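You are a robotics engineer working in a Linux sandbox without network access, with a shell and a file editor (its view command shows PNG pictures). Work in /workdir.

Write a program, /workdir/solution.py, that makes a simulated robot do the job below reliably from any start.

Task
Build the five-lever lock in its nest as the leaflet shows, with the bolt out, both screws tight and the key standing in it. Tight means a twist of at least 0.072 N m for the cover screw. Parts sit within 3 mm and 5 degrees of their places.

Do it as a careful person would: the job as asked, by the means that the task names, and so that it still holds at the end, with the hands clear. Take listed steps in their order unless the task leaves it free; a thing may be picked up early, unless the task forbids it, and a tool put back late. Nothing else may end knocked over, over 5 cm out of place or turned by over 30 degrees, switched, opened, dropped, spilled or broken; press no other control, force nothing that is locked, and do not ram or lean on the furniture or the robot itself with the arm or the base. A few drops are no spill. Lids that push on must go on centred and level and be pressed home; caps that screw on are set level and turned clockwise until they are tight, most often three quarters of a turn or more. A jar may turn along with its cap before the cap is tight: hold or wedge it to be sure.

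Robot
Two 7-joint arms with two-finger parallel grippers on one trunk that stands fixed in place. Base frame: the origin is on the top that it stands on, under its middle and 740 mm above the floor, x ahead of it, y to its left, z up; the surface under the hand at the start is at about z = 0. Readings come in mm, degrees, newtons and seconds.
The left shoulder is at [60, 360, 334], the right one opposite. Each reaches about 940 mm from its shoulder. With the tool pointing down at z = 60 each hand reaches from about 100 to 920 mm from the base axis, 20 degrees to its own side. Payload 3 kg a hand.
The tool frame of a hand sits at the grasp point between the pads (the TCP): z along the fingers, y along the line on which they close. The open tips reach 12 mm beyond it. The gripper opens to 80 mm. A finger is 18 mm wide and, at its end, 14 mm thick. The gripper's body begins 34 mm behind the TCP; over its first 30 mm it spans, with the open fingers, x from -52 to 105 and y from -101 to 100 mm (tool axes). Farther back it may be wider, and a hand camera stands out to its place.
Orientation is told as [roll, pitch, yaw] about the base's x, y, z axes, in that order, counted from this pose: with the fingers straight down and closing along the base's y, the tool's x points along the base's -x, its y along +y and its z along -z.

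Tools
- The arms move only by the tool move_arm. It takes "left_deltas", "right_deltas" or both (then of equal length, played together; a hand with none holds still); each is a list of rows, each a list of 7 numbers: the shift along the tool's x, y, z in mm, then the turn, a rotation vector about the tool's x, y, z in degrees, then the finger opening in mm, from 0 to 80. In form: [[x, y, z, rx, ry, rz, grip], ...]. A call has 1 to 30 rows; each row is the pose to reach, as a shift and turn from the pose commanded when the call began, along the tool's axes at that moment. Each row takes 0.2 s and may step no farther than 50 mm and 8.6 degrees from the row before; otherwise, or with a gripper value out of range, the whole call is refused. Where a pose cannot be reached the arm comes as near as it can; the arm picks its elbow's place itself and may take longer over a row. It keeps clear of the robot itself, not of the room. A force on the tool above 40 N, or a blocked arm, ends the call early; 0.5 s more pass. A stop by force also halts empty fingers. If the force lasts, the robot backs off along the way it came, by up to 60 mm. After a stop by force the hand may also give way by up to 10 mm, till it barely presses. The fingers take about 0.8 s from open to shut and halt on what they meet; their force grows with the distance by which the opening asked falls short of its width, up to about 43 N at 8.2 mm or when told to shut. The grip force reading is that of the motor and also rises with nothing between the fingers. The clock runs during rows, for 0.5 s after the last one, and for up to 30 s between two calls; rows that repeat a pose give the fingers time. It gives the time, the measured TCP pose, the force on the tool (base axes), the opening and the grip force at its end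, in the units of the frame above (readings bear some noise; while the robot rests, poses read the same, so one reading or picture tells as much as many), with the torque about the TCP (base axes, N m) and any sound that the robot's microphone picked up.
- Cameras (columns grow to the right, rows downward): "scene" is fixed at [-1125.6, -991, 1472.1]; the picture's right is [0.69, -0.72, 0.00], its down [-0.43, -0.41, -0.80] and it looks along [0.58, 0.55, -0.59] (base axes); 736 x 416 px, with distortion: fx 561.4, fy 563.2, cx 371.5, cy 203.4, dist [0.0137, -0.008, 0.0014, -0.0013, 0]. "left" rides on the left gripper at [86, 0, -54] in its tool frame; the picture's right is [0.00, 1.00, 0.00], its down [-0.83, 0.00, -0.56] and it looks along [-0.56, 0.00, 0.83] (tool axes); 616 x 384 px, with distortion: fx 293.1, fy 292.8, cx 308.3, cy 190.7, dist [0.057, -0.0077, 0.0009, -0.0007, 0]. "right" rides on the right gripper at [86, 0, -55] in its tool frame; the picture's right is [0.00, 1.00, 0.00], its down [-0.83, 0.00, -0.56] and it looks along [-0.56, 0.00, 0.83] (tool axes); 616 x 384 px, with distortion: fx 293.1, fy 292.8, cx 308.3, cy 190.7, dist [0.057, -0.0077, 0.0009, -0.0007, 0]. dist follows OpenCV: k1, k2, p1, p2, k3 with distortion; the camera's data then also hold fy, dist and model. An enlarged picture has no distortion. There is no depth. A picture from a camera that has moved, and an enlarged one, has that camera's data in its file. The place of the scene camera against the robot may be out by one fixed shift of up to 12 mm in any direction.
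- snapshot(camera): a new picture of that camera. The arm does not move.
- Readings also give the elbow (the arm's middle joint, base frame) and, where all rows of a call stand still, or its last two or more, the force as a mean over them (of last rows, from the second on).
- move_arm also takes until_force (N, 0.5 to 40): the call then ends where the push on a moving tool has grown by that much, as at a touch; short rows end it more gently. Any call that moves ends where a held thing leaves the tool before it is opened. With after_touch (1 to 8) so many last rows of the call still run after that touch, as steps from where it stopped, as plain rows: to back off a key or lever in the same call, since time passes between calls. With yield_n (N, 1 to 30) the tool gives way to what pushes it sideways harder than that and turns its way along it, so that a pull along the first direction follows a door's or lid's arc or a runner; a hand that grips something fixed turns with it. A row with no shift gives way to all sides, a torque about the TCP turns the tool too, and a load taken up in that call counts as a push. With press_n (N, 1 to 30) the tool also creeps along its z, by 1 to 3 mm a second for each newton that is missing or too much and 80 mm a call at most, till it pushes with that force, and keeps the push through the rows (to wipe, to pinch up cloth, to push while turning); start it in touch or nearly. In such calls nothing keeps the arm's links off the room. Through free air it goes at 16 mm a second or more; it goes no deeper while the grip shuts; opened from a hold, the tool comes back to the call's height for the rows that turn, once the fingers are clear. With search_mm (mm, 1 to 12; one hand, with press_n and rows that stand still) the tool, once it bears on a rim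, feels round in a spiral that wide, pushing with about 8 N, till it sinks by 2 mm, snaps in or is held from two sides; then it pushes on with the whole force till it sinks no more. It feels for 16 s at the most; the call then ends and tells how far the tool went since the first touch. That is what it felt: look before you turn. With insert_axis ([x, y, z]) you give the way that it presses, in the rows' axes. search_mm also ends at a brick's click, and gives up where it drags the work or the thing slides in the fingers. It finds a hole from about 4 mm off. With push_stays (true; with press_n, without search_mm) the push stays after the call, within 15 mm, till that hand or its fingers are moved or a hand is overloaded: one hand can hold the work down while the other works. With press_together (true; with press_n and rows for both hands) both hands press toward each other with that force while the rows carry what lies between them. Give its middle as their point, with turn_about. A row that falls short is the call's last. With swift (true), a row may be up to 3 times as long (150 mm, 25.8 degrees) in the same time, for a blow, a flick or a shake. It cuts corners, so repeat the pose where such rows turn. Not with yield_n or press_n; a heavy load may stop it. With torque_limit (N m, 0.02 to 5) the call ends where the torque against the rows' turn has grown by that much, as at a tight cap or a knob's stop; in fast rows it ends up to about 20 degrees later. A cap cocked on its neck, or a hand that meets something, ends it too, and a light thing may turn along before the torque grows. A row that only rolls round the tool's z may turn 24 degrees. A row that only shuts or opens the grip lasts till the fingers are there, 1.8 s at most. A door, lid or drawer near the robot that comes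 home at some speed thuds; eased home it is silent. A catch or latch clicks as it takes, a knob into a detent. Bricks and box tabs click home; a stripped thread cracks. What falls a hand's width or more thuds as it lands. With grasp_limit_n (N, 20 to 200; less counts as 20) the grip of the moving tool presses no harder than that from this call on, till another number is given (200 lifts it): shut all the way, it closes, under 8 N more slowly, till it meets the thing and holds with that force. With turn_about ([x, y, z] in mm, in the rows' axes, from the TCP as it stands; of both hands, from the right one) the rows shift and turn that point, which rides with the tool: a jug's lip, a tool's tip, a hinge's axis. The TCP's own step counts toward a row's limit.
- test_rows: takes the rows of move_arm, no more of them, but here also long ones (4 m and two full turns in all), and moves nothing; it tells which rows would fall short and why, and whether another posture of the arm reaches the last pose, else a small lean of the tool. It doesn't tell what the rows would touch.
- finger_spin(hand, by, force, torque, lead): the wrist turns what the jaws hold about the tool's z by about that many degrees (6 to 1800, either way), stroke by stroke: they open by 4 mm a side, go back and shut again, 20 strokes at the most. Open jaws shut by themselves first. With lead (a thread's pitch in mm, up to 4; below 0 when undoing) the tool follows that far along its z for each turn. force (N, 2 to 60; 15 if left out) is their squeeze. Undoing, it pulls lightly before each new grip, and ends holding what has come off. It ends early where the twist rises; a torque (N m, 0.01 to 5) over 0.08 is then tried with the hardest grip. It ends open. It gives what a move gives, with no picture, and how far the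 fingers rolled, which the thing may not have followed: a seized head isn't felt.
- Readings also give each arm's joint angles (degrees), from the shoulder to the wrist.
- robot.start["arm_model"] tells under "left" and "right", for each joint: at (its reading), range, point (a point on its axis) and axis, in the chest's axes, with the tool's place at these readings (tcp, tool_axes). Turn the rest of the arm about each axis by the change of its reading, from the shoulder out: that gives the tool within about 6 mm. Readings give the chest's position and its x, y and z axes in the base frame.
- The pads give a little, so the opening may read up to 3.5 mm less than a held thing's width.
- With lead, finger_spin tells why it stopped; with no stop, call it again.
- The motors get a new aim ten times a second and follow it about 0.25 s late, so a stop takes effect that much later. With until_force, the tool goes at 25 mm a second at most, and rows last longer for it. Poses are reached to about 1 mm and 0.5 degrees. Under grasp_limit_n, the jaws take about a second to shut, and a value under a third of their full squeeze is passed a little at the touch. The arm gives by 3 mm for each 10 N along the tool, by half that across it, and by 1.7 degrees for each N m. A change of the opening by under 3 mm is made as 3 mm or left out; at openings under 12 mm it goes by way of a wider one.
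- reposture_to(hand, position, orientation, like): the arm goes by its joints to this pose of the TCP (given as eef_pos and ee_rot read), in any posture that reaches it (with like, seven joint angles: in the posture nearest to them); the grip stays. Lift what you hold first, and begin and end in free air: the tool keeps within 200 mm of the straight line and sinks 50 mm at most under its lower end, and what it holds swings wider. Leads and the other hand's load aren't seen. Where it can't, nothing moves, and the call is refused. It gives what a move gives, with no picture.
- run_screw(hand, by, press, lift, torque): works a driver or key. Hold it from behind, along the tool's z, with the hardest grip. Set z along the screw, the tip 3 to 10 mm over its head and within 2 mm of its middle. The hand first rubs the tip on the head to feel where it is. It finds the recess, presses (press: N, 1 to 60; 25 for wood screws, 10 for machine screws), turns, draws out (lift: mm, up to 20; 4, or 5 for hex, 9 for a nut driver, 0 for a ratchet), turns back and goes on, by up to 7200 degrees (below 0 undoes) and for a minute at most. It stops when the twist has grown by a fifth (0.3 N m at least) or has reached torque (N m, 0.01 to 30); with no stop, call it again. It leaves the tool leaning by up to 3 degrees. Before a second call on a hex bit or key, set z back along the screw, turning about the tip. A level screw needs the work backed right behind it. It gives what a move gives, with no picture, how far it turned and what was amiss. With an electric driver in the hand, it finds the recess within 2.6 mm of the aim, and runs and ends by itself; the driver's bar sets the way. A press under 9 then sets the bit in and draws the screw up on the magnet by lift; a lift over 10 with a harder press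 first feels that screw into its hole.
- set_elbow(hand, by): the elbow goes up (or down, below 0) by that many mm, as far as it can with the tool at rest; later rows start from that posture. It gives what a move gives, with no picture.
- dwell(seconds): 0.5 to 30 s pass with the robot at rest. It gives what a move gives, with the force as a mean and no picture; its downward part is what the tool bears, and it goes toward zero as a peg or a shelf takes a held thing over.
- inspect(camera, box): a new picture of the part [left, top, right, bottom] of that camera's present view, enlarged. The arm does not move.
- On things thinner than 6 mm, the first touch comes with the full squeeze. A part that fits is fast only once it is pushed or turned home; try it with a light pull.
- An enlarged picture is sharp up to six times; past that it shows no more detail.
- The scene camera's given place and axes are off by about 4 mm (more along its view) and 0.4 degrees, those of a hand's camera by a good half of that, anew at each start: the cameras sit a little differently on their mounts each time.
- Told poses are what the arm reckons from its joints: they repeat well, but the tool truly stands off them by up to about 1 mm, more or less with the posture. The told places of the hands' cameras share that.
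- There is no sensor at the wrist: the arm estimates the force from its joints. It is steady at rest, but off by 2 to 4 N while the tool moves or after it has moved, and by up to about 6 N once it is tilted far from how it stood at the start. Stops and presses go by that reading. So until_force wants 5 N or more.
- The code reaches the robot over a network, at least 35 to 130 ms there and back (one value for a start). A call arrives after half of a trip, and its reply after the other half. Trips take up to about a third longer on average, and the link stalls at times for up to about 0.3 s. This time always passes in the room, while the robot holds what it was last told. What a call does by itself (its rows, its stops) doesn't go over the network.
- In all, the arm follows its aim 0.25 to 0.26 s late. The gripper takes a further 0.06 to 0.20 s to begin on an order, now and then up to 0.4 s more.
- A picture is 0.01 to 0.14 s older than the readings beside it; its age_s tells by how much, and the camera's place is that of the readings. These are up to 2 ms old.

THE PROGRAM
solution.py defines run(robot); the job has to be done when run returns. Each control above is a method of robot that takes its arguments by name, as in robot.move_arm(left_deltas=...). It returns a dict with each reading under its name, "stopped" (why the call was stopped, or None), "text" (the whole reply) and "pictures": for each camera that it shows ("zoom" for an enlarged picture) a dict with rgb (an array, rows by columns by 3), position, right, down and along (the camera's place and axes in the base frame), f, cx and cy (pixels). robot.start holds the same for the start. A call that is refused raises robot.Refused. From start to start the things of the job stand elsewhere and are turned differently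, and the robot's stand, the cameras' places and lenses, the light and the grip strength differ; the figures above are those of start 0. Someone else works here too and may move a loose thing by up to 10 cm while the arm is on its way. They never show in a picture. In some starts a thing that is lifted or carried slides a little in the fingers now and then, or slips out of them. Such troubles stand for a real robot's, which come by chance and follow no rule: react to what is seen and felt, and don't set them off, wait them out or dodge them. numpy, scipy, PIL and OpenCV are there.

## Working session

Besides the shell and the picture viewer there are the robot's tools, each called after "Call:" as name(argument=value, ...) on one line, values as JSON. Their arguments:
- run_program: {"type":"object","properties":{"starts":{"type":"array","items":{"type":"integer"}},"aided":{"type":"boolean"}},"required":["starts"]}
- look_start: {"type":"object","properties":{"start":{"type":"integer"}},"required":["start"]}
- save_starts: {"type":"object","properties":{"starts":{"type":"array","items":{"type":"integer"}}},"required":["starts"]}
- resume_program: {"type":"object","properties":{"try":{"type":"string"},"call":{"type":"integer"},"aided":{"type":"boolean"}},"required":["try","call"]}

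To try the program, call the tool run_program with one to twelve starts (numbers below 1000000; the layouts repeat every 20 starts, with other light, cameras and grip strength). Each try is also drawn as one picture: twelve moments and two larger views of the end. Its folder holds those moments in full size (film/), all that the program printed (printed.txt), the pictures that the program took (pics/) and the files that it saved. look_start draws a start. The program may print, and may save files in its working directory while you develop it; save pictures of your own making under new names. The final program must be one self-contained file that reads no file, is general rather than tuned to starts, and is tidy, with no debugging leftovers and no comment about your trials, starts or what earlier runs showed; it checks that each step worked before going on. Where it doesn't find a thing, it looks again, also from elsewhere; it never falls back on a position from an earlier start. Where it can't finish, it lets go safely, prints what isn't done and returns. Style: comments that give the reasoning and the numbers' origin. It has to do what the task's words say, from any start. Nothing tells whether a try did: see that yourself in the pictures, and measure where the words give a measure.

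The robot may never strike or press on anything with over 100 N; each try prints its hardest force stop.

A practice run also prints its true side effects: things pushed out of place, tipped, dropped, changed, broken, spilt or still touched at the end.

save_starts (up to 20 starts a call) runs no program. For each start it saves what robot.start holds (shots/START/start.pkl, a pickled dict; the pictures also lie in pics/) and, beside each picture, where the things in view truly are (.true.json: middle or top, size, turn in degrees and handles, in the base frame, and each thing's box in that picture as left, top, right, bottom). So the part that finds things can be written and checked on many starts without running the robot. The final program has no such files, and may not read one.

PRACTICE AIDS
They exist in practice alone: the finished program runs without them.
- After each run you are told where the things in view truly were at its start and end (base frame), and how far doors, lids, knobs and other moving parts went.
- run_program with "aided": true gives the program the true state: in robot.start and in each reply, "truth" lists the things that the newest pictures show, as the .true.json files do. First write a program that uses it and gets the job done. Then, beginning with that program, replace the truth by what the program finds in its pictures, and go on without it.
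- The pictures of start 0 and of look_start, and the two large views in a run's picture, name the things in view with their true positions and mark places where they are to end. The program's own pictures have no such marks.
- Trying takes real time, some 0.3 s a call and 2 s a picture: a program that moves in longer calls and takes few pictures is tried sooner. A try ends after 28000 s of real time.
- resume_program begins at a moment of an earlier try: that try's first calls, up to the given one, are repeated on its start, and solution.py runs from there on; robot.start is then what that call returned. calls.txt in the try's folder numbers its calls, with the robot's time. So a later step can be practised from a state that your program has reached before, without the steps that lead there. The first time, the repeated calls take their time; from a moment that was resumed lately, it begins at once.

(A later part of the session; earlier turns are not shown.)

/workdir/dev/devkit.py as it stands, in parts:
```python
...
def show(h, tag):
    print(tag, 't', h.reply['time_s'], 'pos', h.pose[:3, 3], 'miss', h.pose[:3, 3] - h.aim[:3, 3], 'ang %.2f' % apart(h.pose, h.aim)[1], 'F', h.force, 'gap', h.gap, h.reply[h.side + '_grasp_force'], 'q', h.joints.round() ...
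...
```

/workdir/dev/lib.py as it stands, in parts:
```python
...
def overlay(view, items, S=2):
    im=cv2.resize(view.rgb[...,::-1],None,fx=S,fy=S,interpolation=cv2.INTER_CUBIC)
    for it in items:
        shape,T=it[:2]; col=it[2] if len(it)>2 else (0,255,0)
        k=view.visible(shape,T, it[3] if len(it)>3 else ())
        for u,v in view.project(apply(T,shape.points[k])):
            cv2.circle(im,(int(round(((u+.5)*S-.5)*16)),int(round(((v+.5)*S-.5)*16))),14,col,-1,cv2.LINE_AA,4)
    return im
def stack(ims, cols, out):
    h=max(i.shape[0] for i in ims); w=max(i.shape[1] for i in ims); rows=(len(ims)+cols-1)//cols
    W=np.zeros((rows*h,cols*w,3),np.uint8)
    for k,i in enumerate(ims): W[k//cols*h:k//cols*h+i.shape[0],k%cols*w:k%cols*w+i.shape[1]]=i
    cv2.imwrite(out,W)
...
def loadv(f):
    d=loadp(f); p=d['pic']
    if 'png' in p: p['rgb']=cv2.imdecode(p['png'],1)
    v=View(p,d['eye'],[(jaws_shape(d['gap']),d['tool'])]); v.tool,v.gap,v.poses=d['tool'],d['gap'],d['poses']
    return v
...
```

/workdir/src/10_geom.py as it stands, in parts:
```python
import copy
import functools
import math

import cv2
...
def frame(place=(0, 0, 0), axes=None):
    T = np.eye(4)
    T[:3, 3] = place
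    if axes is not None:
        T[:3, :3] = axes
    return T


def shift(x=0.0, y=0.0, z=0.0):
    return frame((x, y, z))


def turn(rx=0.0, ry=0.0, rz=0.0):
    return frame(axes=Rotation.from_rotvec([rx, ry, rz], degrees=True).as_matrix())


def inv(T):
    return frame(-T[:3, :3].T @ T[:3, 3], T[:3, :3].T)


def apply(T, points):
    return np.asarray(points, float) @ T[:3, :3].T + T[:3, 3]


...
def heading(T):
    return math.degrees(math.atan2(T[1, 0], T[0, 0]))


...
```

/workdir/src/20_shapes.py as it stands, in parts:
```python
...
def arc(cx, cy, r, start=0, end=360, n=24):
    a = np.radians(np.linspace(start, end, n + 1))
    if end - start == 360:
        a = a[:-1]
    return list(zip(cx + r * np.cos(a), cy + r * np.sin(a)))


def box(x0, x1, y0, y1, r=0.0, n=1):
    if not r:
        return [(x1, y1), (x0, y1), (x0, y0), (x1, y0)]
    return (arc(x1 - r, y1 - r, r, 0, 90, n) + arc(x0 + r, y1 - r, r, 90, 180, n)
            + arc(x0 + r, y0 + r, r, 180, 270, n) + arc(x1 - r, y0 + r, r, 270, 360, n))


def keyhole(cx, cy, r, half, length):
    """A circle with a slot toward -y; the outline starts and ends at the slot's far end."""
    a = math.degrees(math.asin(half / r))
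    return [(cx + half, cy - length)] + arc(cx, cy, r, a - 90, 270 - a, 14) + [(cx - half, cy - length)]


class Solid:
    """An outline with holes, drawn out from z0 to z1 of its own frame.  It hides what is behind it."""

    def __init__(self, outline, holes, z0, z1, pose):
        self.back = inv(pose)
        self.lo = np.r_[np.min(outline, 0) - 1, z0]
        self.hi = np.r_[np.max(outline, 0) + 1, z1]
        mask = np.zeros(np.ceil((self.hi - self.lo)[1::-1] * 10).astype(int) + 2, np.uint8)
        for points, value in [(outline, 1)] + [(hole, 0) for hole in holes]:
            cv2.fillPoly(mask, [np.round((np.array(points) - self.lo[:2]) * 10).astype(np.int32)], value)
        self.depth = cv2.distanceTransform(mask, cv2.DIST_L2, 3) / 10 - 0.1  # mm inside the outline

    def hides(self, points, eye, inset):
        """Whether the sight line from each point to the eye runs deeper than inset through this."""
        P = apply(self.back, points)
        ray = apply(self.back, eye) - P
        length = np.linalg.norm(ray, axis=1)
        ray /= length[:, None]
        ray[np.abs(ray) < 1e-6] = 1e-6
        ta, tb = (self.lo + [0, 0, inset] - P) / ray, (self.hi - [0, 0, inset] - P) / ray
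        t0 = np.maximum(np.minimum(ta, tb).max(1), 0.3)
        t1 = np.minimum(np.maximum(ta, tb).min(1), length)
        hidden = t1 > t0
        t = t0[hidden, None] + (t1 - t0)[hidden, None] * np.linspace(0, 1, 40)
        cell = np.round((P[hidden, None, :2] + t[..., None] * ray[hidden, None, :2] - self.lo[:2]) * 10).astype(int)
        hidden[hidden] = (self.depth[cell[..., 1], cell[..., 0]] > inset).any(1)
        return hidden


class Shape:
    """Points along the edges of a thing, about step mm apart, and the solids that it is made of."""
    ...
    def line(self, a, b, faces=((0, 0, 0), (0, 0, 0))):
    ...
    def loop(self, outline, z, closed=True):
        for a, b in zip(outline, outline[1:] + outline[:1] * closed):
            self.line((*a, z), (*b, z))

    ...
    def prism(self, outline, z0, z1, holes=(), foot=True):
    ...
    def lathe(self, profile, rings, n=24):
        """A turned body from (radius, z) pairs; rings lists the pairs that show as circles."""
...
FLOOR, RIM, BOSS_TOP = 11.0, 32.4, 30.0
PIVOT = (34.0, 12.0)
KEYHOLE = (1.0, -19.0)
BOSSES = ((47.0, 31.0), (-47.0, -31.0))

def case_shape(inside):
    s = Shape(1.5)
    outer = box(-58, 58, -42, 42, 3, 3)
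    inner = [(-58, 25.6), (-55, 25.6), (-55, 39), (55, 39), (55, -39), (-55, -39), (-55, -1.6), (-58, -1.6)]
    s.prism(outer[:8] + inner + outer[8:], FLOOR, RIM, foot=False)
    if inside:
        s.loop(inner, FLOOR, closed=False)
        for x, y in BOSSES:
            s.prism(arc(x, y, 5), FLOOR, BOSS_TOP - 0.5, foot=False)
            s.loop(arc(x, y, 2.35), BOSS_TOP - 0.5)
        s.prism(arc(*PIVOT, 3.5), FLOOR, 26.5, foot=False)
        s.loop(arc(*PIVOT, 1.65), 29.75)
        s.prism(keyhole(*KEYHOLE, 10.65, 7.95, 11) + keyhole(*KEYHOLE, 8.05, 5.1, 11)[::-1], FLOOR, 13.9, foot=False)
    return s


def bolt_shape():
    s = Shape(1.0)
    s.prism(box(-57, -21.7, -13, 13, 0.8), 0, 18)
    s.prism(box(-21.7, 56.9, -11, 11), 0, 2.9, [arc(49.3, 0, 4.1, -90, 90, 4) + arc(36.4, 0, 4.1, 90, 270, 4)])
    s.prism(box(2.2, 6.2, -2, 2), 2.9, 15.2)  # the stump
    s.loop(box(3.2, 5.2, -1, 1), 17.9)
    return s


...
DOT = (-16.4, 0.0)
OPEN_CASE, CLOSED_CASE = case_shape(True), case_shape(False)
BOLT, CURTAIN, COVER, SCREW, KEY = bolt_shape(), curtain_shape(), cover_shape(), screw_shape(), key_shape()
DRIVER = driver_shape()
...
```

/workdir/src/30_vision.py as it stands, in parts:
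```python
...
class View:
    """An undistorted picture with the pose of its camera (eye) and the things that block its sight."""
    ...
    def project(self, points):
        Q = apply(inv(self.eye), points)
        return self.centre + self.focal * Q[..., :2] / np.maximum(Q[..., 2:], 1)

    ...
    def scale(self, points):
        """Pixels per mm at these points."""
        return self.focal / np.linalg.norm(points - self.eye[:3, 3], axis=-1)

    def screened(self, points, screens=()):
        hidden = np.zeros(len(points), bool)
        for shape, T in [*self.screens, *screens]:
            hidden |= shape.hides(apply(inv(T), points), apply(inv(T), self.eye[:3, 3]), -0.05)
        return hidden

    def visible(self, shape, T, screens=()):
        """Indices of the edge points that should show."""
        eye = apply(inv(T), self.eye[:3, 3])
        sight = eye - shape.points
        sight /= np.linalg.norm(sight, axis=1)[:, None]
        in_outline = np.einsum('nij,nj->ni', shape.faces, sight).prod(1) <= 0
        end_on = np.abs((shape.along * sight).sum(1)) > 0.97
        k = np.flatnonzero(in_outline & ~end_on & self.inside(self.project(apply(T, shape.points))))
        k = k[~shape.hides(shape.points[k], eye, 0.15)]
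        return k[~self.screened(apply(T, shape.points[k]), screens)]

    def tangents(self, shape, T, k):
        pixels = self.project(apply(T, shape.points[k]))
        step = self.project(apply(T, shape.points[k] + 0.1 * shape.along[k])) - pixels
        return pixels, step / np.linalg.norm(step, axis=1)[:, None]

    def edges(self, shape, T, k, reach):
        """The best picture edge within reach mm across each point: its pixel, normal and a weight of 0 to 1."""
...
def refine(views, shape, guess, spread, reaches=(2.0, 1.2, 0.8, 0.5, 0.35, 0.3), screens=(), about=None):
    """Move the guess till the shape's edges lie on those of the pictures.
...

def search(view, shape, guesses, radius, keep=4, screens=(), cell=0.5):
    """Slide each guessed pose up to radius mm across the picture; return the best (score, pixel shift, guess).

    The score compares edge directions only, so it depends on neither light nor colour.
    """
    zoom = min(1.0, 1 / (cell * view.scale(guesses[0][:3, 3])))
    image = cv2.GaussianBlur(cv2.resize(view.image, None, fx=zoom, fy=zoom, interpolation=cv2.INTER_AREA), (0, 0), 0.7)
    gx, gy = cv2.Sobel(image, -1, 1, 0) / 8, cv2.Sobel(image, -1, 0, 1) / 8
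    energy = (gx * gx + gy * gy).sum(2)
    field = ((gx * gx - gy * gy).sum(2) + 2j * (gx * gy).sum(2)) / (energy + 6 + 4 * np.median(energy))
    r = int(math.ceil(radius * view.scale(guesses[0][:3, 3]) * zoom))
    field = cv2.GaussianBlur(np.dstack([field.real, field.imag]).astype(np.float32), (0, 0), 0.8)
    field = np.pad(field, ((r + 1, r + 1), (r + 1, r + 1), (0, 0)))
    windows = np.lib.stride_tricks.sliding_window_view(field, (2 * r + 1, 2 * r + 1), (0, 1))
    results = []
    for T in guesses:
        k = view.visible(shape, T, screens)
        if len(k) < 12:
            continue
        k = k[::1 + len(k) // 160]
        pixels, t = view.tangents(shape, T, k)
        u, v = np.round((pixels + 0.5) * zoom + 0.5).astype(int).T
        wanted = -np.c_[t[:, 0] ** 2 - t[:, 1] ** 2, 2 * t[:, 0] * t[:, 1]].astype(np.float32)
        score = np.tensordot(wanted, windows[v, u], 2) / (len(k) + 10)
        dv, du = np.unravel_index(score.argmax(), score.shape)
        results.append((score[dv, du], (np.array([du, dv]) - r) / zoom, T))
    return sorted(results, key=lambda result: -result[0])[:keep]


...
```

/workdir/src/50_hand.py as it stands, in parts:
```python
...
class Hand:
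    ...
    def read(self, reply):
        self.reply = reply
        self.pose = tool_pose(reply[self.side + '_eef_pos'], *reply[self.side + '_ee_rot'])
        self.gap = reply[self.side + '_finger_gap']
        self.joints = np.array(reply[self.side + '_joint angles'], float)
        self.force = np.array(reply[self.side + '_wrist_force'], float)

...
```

```bash
cd /workdir; cp -r src /workdir/dev/src_v0; python3 - <<'E'
import re
s=open('src/20_shapes.py').read()
old=s[s.index('class Solid:'):s.index('    def hides(self, points, eye, inset):\n        """Whether')]
new='''class Solid:
    """An outline with holes, drawn out from z0 to z1 of its own frame."""

    def __init__(self, outline, holes, z0, z1, pose):
        self.back = inv(pose)
        self.lo = np.r_[np.min(outline, 0) - 1, z0]
        self.hi = np.r_[np.max(outline, 0) + 1, z1]
        self.cells = min(10, 1200 / (self.hi - self.lo)[:2].max())  # map cells per mm
        mask = np.zeros(self.cell(self.hi)[::-1] + 2, np.uint8)
        for points, value in [(outline, 1)] + [(hole, 0) for hole in holes]:
            cv2.fillPoly(mask, [self.cell(np.array(points))], value)
        inside, outside = (cv2.distanceTransform(m, cv2.DIST_L2, 3) for m in (mask, 1 - mask))
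        self.depth = (inside - mask - outside) / self.cells  # mm inside the outline

    def cell(self, P):
        return np.round((P[..., :2] - self.lo[:2]) * self.cells).astype(np.int32)

    def distance(self, points):
        """How far each point is from this; below 0 inside."""
        P = apply(self.back, points)
        nearest = np.clip(P, self.lo, self.hi)
        depth = self.depth[tuple(self.cell(nearest).T[::-1])]
        inside = np.minimum(depth, np.minimum(P[:, 2] - self.lo[2], self.hi[2] - P[:, 2]))
        return np.where(inside > 0, -inside, np.sqrt(((P - nearest) ** 2).sum(1) + np.minimum(depth, 0) ** 2))

'''
s=s.replace(old,new)
s=s.replace('''        t = t0[hidden, None] + (t1 - t0)[hidden, None] * np.linspace(0, 1, 40)
        cell = np.round((P[hidden, None, :2] + t[..., None] * ray[hidden, None, :2] - self.lo[:2]) * 10).astype(int)
        hidden[hidden] = (self.depth[cell[..., 1], cell[..., 0]] > inset).any(1)
        return hidden
''','''        if hidden.any():
            t = t0[hidden, None] + (t1 - t0)[hidden, None] * np.linspace(0, 1, 40)
            cell = self.cell(P[hidden, None, :2] + t[..., None] * ray[hidden, None, :2])
            hidden[hidden] = (self.depth[cell[..., 1], cell[..., 0]] > inset).any(1)
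        return hidden
''')
s=s.replace('''    def hides(self, points, eye, inset):
        hidden = np.zeros(len(points), bool)
        for solid in self.solids:
            hidden |= solid.hides(points, eye, inset)
        return hidden
''','''    @functools.cached_property
    def ball(self):
        """Middle and radius of a ball round the whole."""
        middle = (self.points.min(0) + self.points.max(0)) / 2
        return middle, np.linalg.norm(self.points - middle, axis=1).max()

    def distance(self, points):
        return np.min([solid.distance(points) for solid in self.solids], 0)

    def hides(self, points, eye, inset):
        hidden = np.zeros(len(points), bool)
        for solid in self.solids:
            hidden |= solid.hides(points, eye, inset)
        return hidden

    def showing(self, eye, most=10000):
        """Indices of edge points that an eye at this place sees, thinned out to about so many."""
        sight = eye - self.points
        sight /= np.linalg.norm(sight, axis=1)[:, None]
        in_outline = np.einsum('nij,nj->ni', self.faces, sight).prod(1) <= 0
        end_on = np.abs((self.along * sight).sum(1)) > 0.97
        k = np.flatnonzero(in_outline & ~end_on)
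        k = k[::1 + len(k) // most]
        return k[~self.hides(self.points[k], eye, 0.15)]
''')
old=s[s.index('def case_shape(inside):'):s.index('def bolt_shape')]
new='''def case_shape():
    s = Shape(1.5)
    outer = box(-58, 58, -42, 42, 3, 3)
    inner = [(-58, 25.6), (-55, 25.6), (-55, 39), (55, 39), (55, -39), (-55, -39), (-55, -1.6), (-58, -1.6)]
    s.solid(outer, 0, FLOOR)
    s.prism(outer[:8] + inner + outer[8:], FLOOR, RIM, foot=False)
    s.loop(inner, FLOOR, closed=False)
    for x, y in BOSSES:
        s.prism(arc(x, y, 5), FLOOR, BOSS_TOP - 0.5, [arc(x, y, 2.35)], foot=False)
    s.prism(arc(*PIVOT, 3.5), FLOOR, 26.5, foot=False)
    s.prism(arc(*PIVOT, 1.65), 26.5, 29.75, foot=False)
    s.prism(keyhole(*KEYHOLE, 10.65, 7.95, 11) + keyhole(*KEYHOLE, 8.05, 5.1, 11)[::-1], FLOOR, 13.9, foot=False)
    return s


def nest_shape():
    """In the case's frame."""
    s = Shape(3.0)
    s.prism(box(-80, 80, -62.2, 62.2), 0, 8, foot=False)
    for sx, sy in itertools.product((-1, 1), repeat=2):
        corner = ((45, 42.3), (58.3, 42.3), (58.3, 30), (64.3, 30), (64.3, 48.3), (45, 48.3))
        s.solid([(sx * x, sy * y) for x, y in corner], 8, 16)
        s.solid(arc(sx * 73, sy * 55, 4.5), 8, 11)
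    return s


def rack_shape():
    s = Shape(3.0)
    s.prism(box(-155, 155, -42, 42), 0, 4, foot=False)
    for y in (-10.2, 19.9):
        s.prism(box(-140, 140, y - 3, y + 3), 4, 12, foot=False)
    return s


def block_shape():
    s = Shape(1.5)
    s.prism(box(-57, 57, -18.5, 18.5), 0, 3.5, foot=False)
    s.prism(box(-42, 42, -18.5, 18.5), 3.5, 27, foot=False)
    for x in (-4, -30):
        s.loop(arc(x, 2, 2.5, n=8), 27)
    return s


def leaflet_shape():
    """An A3 sheet that leans back toward +x on a folded foot."""
    s = Shape(6.0)
    corners = [(-96, -210, 0), (-96, 210, 0), (47, 210, 265), (47, -210, 265)]
    for a, b in zip(corners, corners[1:] + corners[:1]):
        s.line(a, b)
    s.pose = turn(rx=90)
    s.solid([(-96, 0), (47, 265), (96, 0)], -210, 210)
    return s


def carton_shape():
    s = Shape(4.0)
    s.prism(box(-80, 80, -60, 60), 0, 90)
    return s


def post_shape(profile):
    s = Shape(30.0)
    s.lathe(profile, [], n=6)
    return s


'''
s=s.replace(old,new)
s=s.replace('''OPEN_CASE, CLOSED_CASE = case_shape(True), case_shape(False)
''','''CASE, NEST, RACK, BLOCK = case_shape(), nest_shape(), rack_shape(), block_shape()
LEAFLET, CARTON = leaflet_shape(), carton_shape()
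''')
open('src/20_shapes.py','w').write(s)
g=open('src/10_geom.py').read()
g=g.replace('import functools\n','import functools\nimport itertools\n')
open('src/10_geom.py','w').write(g)

v=open('src/30_vision.py').read()
old=v[v.index('    def screened(self'):v.index('    def tangents(')]
new='''    def screened(self, points, screens=()):
        hidden = np.zeros(len(points), bool)
        for shape, T in [*self.screens, *screens]:
            back = inv(T)
            P, eye = apply(back, points), apply(back, self.eye[:3, 3])
            middle, radius = shape.ball
            ray = (P - eye) / np.linalg.norm(P - eye, axis=1)[:, None]
            near = np.linalg.norm(np.cross(ray, middle - eye), axis=1) < radius
            if near.any():
                hidden[near] |= shape.hides(P[near], eye, -0.05)
        return hidden

    def visible(self, shape, T, screens=()):
        """Indices of the edge points that should show."""
        k = shape.showing(apply(inv(T), self.eye[:3, 3]))
        k = k[self.inside(self.project(apply(T, shape.points[k])))]
        return k[~self.screened(apply(T, shape.points[k]), screens)]

'''
v=v.replace(old,new)
old=v[v.index('def search('):]
new='''def scan(view, shape, guesses, reach, cell, keep=4, plane=np.eye(4)):
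    """Slide each guessed pose up to reach mm along the plane's x and y; return the best (score, pose).

    The picture is redrawn on a few planes at the heights of the shape's edges, where sliding the
    thing just shifts its edges.  The score compares edge directions only, so it depends on neither
    light nor colour.
    """
    eye = apply(inv(plane), view.eye[:3, 3])
    centre = apply(inv(plane) @ guesses[0], shape.ball[0])
    spacing = 1.5 * cell * abs(eye[2] - centre[2]) / reach  # keeps the parallax under a cell
    templates = []
    for T in guesses:
        k = shape.showing(apply(inv(T), view.eye[:3, 3]), 160)
        U = inv(plane) @ T
        ray, along = apply(U, shape.points[k]) - eye, shape.along[k] @ U[:3, :3].T
        layer = np.round((eye[2] + ray[:, 2] - centre[2]) / spacing).astype(int)
        ray /= ray[:, 2:]
        spot = eye + ray * (centre[2] + layer * spacing - eye[2])[:, None]
        along = along - ray * along[:, 2:]
        direction = np.round(np.arctan2(along[:, 1], along[:, 0]) / np.pi * 12).astype(int) % 12
        templates.append(np.c_[layer, direction, np.round((spot - centre)[:, :2] / cell).astype(int)])
    r, pad = math.ceil(reach / cell), np.abs(np.concatenate(templates)[:, 2:]).max()
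    zoom = min(1.0, 1.3 / (cell * view.scale(apply(plane, centre))))
    image = cv2.resize(view.image, None, fx=zoom, fy=zoom, interpolation=cv2.INTER_AREA)
    corners = np.array([(-1, -1), (1, -1), (1, 1), (-1, 1)], np.float32) * (r + pad)

    @functools.lru_cache(maxsize=None)
    def field(layer):
        pixels = view.project(apply(plane, centre + np.c_[corners * cell, [layer * spacing] * 4]))
        warp = cv2.getPerspectiveTransform(corners + int(r + pad), ((pixels + 0.5) * zoom - 0.5).astype(np.float32))
        flat = cv2.warpPerspective(image, warp, (2 * (r + pad) + 1,) * 2, flags=cv2.INTER_LINEAR | cv2.WARP_INVERSE_MAP,
                                   borderMode=cv2.BORDER_REPLICATE)
        gx, gy = cv2.Sobel(flat, -1, 1, 0, scale=1 / 8), cv2.Sobel(flat, -1, 0, 1, scale=1 / 8)
        xx, yy, xy = (cv2.transform(a * b, np.ones((1, 3))) for a, b in ((gx, gx), (gy, gy), (gx, gy)))
        norm = xx + yy + 12 + 4 * np.median((xx + yy)[::4, ::4])
        return [cv2.GaussianBlur(a / norm, (0, 0), 0.8) for a in (yy - xx, -2 * xy)]

    @functools.lru_cache(maxsize=None)
    def response(layer, direction):
        a = direction * np.pi / 6
        return cv2.addWeighted(field(layer)[0], 100 * np.cos(a), field(layer)[1], 100 * np.sin(a), 0, dtype=cv2.CV_16S)

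    peaks = []
    for T, template in zip(guesses, templates):
        score = np.zeros((2 * r + 1, 2 * r + 1), np.int16)
        for layer, direction, u, v in (template + (0, 0, pad, pad)).tolist():
            score += response(layer, direction)[v:v + 2 * r + 1, u:u + 2 * r + 1]
        for _ in range(1 + (reach > 3 * shape.ball[1])):
            _, best, _, (u, v) = cv2.minMaxLoc(score)
            peaks.append((best / 100 / (len(template) + 5), plane @ shift((u - r) * cell, (v - r) * cell) @ inv(plane) @ T))
            cv2.circle(score, (u, v), int(shape.ball[1] / cell), 0, -1)
    return distinct(peaks, shape, 4 * cell, keep)


def distinct(peaks, shape, within, keep):
    """The best of these (score, pose), without those whose points all lie near a better one's."""
    probes, kept, seen = shape.points[::len(shape.points) // 12], [], []
    for score, T in sorted(peaks, key=lambda peak: -peak[0]):
        P = apply(T, probes)
        if len(kept) < keep and all(np.linalg.norm(P - Q, axis=1).max() > within for Q in seen):
            kept.append((score, T))
            seen.append(P)
    return kept


def spun(shape, T, cell, sweep=180):
    """The pose T, turned about the vertical in steps that move no point by more than 2.5 cells."""
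    middle, radius = shape.ball
    n = math.ceil(math.radians(sweep) * radius / (2.5 * cell))
    about = frame(apply(T, middle))
    return [about @ turn(rz=a) @ inv(about) @ T for a in np.linspace(-sweep, sweep, 2 * n + 1)[sweep == 180:]]
'''
v=v.replace(old,new)
open('src/30_vision.py','w').write(v)
E
cat >> dev/lib.py <<'E'

def pano(tiles, full):
    """offline stand-in for Hand.panorama"""
    f=2*full.focal; c=(full.centre+.5)*2-.5; size=full.size*2
    rgb=cv2.resize(full.rgb,tuple(size),interpolation=cv2.INTER_CUBIC)
    for t in tiles:
        k=f/t.focal; M=np.array([[k,0,c[0]-k*t.centre[0]],[0,k,c[1]-k*t.centre[1]]])
        cv2.warpAffine(t.rgb,M,tuple(size),rgb,cv2.INTER_LINEAR,cv2.BORDER_TRANSPARENT)
    v=View(dict(rgb=rgb,f=f,cx=c[0],cy=c[1]),full.eye,full.screens); v.tool,v.gap=full.tool,full.gap
    return v
def survey_of(s):
    fs=sorted(glob.glob(f'/workdir/runs/037_start{s}/0*.pkl')); V=[loadv(f) for f in fs]
    return V[0],V[1],pano(V[3:7],V[2]),pano(V[8:12],V[7])
E
cat > /tmp/t.py <<'E'
exec(open('dev/lib.py').read())
la,ra,rp,lp=survey_of(6)
cv2.imwrite('/tmp/m.png',rp.rgb[...,::-1]); print(rp.focal,rp.centre,la.focal,la.centre)
E
python3 /tmp/t.py
```

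```text
600.2 [615.7 383.3] 300.1 [307.6 191.4]
```

View /tmp/m.png

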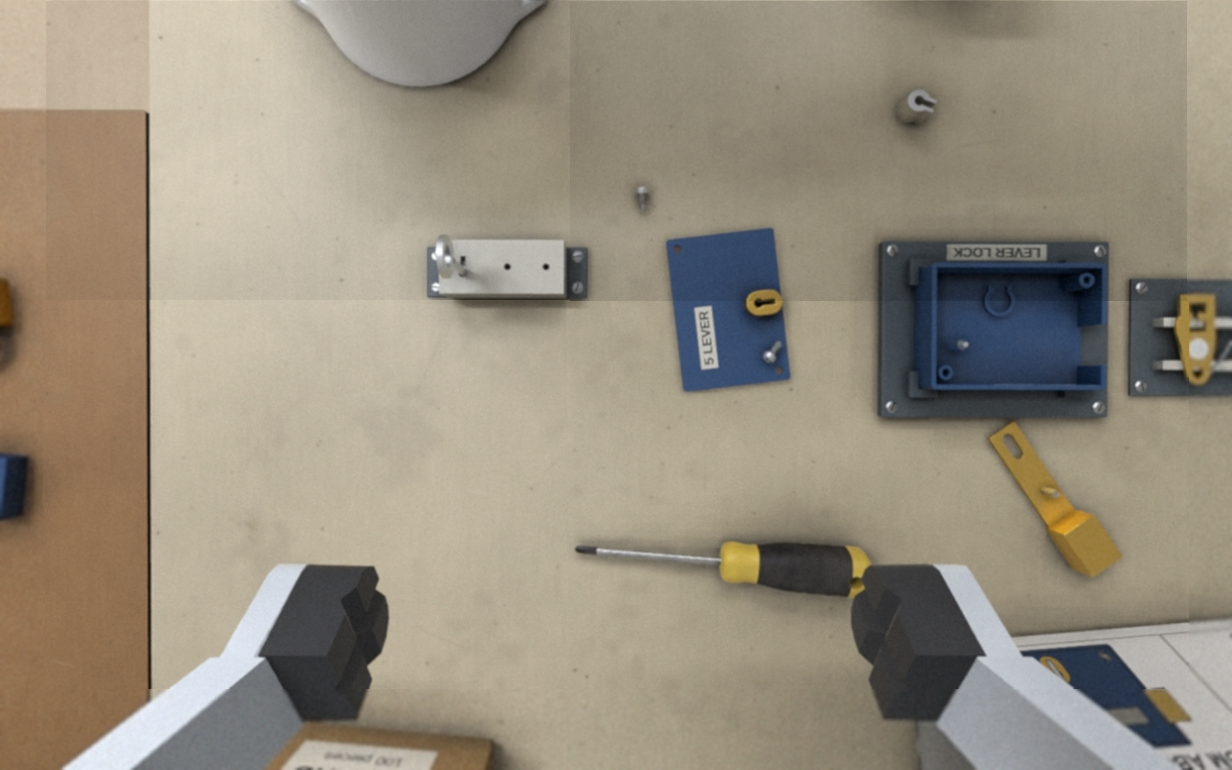

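```bash
cd /workdir; cat > /tmp/t.py <<'E'
exec(open('dev/lib.py').read())
def sweep(views, shape, rest, cell, keep=4, area=((0,620),(-620,620))):
    reach=min(110*cell,160); peaks=[]
    xs,ys=[np.linspace(a+reach*.9,b-reach*.9,math.ceil((b-a)/(2*reach))) for a,b in area]
    for x in xs:
        for y in ys:
            view=min(views,key=lambda v:abs(v.eye[1,3]-y))
            T=shift(x,y)@shift(*-apply(rest,shape.ball[0])[:2])@rest
            if not view.inside(view.project(T[:3,3]),-60): continue
            peaks+=[(s,P,view) for s,P in scan(view,shape,spun(shape,T,cell),reach,cell,keep)]
    peaks.sort(key=lambda p:-p[0])
    out=[]
    for s,P,view in peaks[:keep]:
        f=refine([view],shape,P,(2*cell,2*cell,1,.2,.2,4),[r*max(cell,1) for r in (2,1.2,.8,.5)]); out.append((s,f))
    return out
for st in map(int,sys.argv[1:]):
    la,ra,rp,lp=survey_of(st); print('start',st)
    for name,views,shape,rest,cell,keep,area in (('leaflet',[la],LEAFLET,np.eye(4),8,4,((400,750),(-50,500))),('carton',[ra],CARTON,np.eye(4),4,3,((450,800),(-620,0))),
        ('case',[lp,rp],CASE,np.eye(4),2.5,3,None),('rack',[lp,rp],RACK,np.eye(4),3,3,None),('block',[lp,rp],BLOCK,np.eye(4),2.5,3,None),
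        ('driver',[lp,rp],DRIVER,shift(z=6)@turn(ry=87),3,2,None),('bolt',[lp,rp],BOLT,np.eye(4),2,2,None),('cover',[lp,rp],COVER,np.eye(4),2.5,3,None),
        ('curtain',[lp,rp],CURTAIN,np.eye(4),.8,3,None),('screw',[lp,rp],SCREW,shift(z=4.5)@turn(ry=77),.7,6,None)):
        t=time.time(); r=sweep(views,shape,rest,cell,keep,*([area] if area else []))
        print(' %-8s %.1fs '%(name,time.time()-t)+' | '.join('%.2f q%.2f (%d,%d) %d'%(s,f.quality,*apply(f.pose,shape.ball[0])[:2],heading(f.pose)) for s,f in r))
E
export OPENBLAS_NUM_THREADS=1; python3 /tmp/t.py 6 0
```

```text
start 6Traceback (most recent call last):
  File "/tmp/t.py", line 22, in <module>
    t=time.time(); r=sweep(views,shape,rest,cell,keep,*([area] if area else []))
                     ~~~~~^^^^^^^^^^^^^^^^^^^^^^^^^^^^^^^^^^^^^^^^^^^^^^^^^^^^^^
  File "/tmp/t.py", line 10, in sweep
    peaks+=[(s,P,view) for s,P in scan(view,shape,spun(shape,T,cell),reach,cell,keep)]
                                  ~~~~^^^^^^^^^^^^^^^^^^^^^^^^^^^^^^^^^^^^^^^^^^^^^^^
  File "/workdir/src/30_vision.py", line 176, in scan
    score += response(layer, direction)[v:v + 2 * r + 1, u:u + 2 * r + 1]
             ~~~~~~~~^^^^^^^^^^^^^^^^^^
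  File "/workdir/src/30_vision.py", line 170, in response
    return cv2.addWeighted(field(layer)[0], 100 * np.cos(a), field(layer)[1], 100 * np.sin(a), 0, dtype=cv2.CV_16S)
                           ~~~~~^^^^^^^
  File "/workdir/src/30_vision.py", line 159, in field
    warp = cv2.getPerspectiveTransform(corners + int(r + pad), ((pixels + 0.5) * zoom - 0.5).astype(np.float32))
cv2.error: OpenCV(4.12.0) /io/opencv/modules/imgproc/src/imgwarp.cpp:3565: error: (-215:Assertion failed) src.checkVector(2, CV_32F) == 4 && dst.checkVector(2, CV_32F) == 4 in function 'getPerspectiveTransform'
```

```bash
cd /workdir; sed -i 's/r, pad = math.ceil(reach \/ cell), np.abs(np.concatenate(templates)\[:, 2:\]).max()/r, pad = math.ceil(reach \/ cell), int(np.abs(np.concatenate(templates)[:, 2:]).max())/; s/corners + int(r + pad)/corners + (r + pad)/' src/30_vision.py; export OPENBLAS_NUM_THREADS=1; python3 /tmp/t.py 6 0
```

```text
start 6
 leaflet  0.4s 0.75 q0.30 (437,-55) 177 | 0.68 q0.20 (564,-68) 172 | 0.68 q0.12 (559,-63) 173 | 0.67 q0.17 (574,-67) 177
 carton   0.3s 0.59 q0.91 (651,-392) 84 | 0.57 q0.91 (651,-392) -95 | 0.55 q0.91 (651,-392) 84
 case     1.4s 0.47 q0.53 (302,52) -90 | 0.42 q0.68 (302,49) 89 | 0.38 q0.20 (293,-142) -174
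 rack     1.6s 0.50 q0.40 (125,617) 0 | 0.47 q0.24 (312,304) 89 | 0.45 q0.32 (38,619) 1
 block    0.5s 0.49 q0.73 (263,-296) -89 | 0.49 q0.75 (263,-296) 90 | 0.46 q0.39 (294,-23) -179
 driver   1.7s 0.55 q0.49 (466,-146) 86 | 0.55 q0.24 (276,314) 83
 bolt     0.7s 0.59 q0.83 (422,87) -145 | 0.48 q0.10 (25,-275) -179
 cover    0.6s 0.67 q0.90 (289,-140) -173 | 0.50 q0.70 (289,-140) 6 | 0.46 q0.21 (288,-140) -166
 curtain  2.5s 0.62 q0.00 (628,162) -89 | 0.59 q0.00 (628,163) 89 | 0.57 q0.54 (286,-121) 173
 screw    2.4s 0.50 q0.24 (572,198) -91 | 0.49 q0.23 (361,121) 0 | 0.47 q0.33 (274,-345) -90 | 0.47 q0.46 (253,-345) -87 | 0.47 q0.47 (284,412) 173 | 0.46 q0.46 (253,-345) -87
start 0
 leaflet  0.2s 0.85 q0.22 (417,-62) -179 | 0.74 q0.11 (569,-25) -173 | 0.72 q0.23 (552,-46) 179 | 0.65 q0.18 (509,-73) -175
 carton   0.2s 0.48 q0.92 (601,-341) 84 | 0.48 q0.92 (601,-341) 84 | 0.48 q0.92 (601,-341) -95
 case     1.0s 0.44 q0.40 (255,98) -94 | 0.40 q0.28 (258,100) -85 | 0.39 q0.41 (255,98) 90
 rack     0.9s 0.55 q0.78 (257,353) -89 | 0.55 q0.14 (-16,-102) 1 | 0.51 q0.14 (-19,-92) 176
 block    0.5s 0.53 q0.84 (211,-247) -89 | 0.53 q0.52 (360,-631) 88 | 0.51 q0.50 (360,-631) -91
 driver   1.5s 0.56 q0.78 (360,-107) 94 | 0.54 q0.12 (-17,-133) 4
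 bolt     0.7s 0.51 q0.22 (20,-123) -177 | 0.50 q0.48 (12,-133) 14
 cover    0.6s 0.74 q0.94 (214,-95) -10 | 0.52 q0.69 (214,-95) 169 | 0.44 q0.50 (255,99) -89
 curtain  2.1s 0.60 q0.00 (628,230) -89 | 0.57 q0.16 (626,231) 89 | 0.55 q0.29 (370,-147) 6
 screw    2.3s 0.50 q0.44 (458,464) 0 | 0.48 q0.52 (384,-607) 0 | 0.46 q0.43 (383,-608) -13 | 0.46 q0.54 (437,321) -4 | 0.46 q0.55 (384,-593) 1 | 0.46 q0.55 (561,-389) -112
```

```bash
cd /workdir; cat > /tmp/t.py <<'E'
exec(open('dev/lib.py').read())
ims=[]
pts={6:[(207,-207),(323,-112),(148,-11)],2:[(274,-400),(379,-331),(220,99)],5:[(410,-23),(407,-221),(167,40)],7:[(291,-11),(406,-89),(430,46)]}
for st,ps in pts.items():
    la,ra,rp,lp=survey_of(st)
    for i,p in enumerate(ps):
        v=min((lp,rp),key=lambda v:abs(v.eye[1,3]-p[1]))
        shape,rest,cell=(SCREW,shift(z=4.5)@turn(ry=77),.7) if i<2 else (CURTAIN,np.eye(4),.8)
        r=scan(v,shape,spun(shape,shift(*p)@rest,cell),15,cell,3)
        f=refine([v],shape,r[0][1],(2,2,1,.2,.2,6),(2,1.2,.8,.5))
        print(st,p,[round(s,2) for s,_ in r],f.quality,f.count)
        u,w=np.round(v.project(apply(f.pose,shape.ball[0]))).astype(int)
        a=overlay(v,[],6)[6*(w-25):6*(w+25),6*(u-25):6*(u+25)]; b=overlay(v,[(shape,f.pose)],6)[6*(w-25):6*(w+25),6*(u-25):6*(u+25)]
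        ims+=[a,b]
stack(ims,6,'/tmp/m.png')
E
python3 /tmp/t.py
```

```text
6 (207, -207) [0.29, 0.25, 0.25] 0.32586947 181
6 (323, -112) [0.4, 0.36, 0.29] 0.52659816 190
6 (148, -11) [0.44, 0.32, 0.3] 0.57386315 264
2 (274, -400) [0.33, 0.29, 0.28] 0.3974251 194
2 (379, -331) [0.3, 0.29, 0.28] 0.3051379 166
2 (220, 99) [0.49, 0.42, 0.33] 0.5741977 437
5 (410, -23) [0.31, 0.31, 0.29] 0.2474529 216
5 (407, -221) [0.37, 0.32, 0.31] 0.22985804 180
5 (167, 40) [0.56, 0.45, 0.44] 0.5885883 272
7 (291, -11) [0.3, 0.28, 0.28] 0.30182078 190
7 (406, -89) [0.37, 0.34, 0.32] 0.22333317 172
7 (430, 46) [0.47, 0.36, 0.32] 0.6727299 268
```

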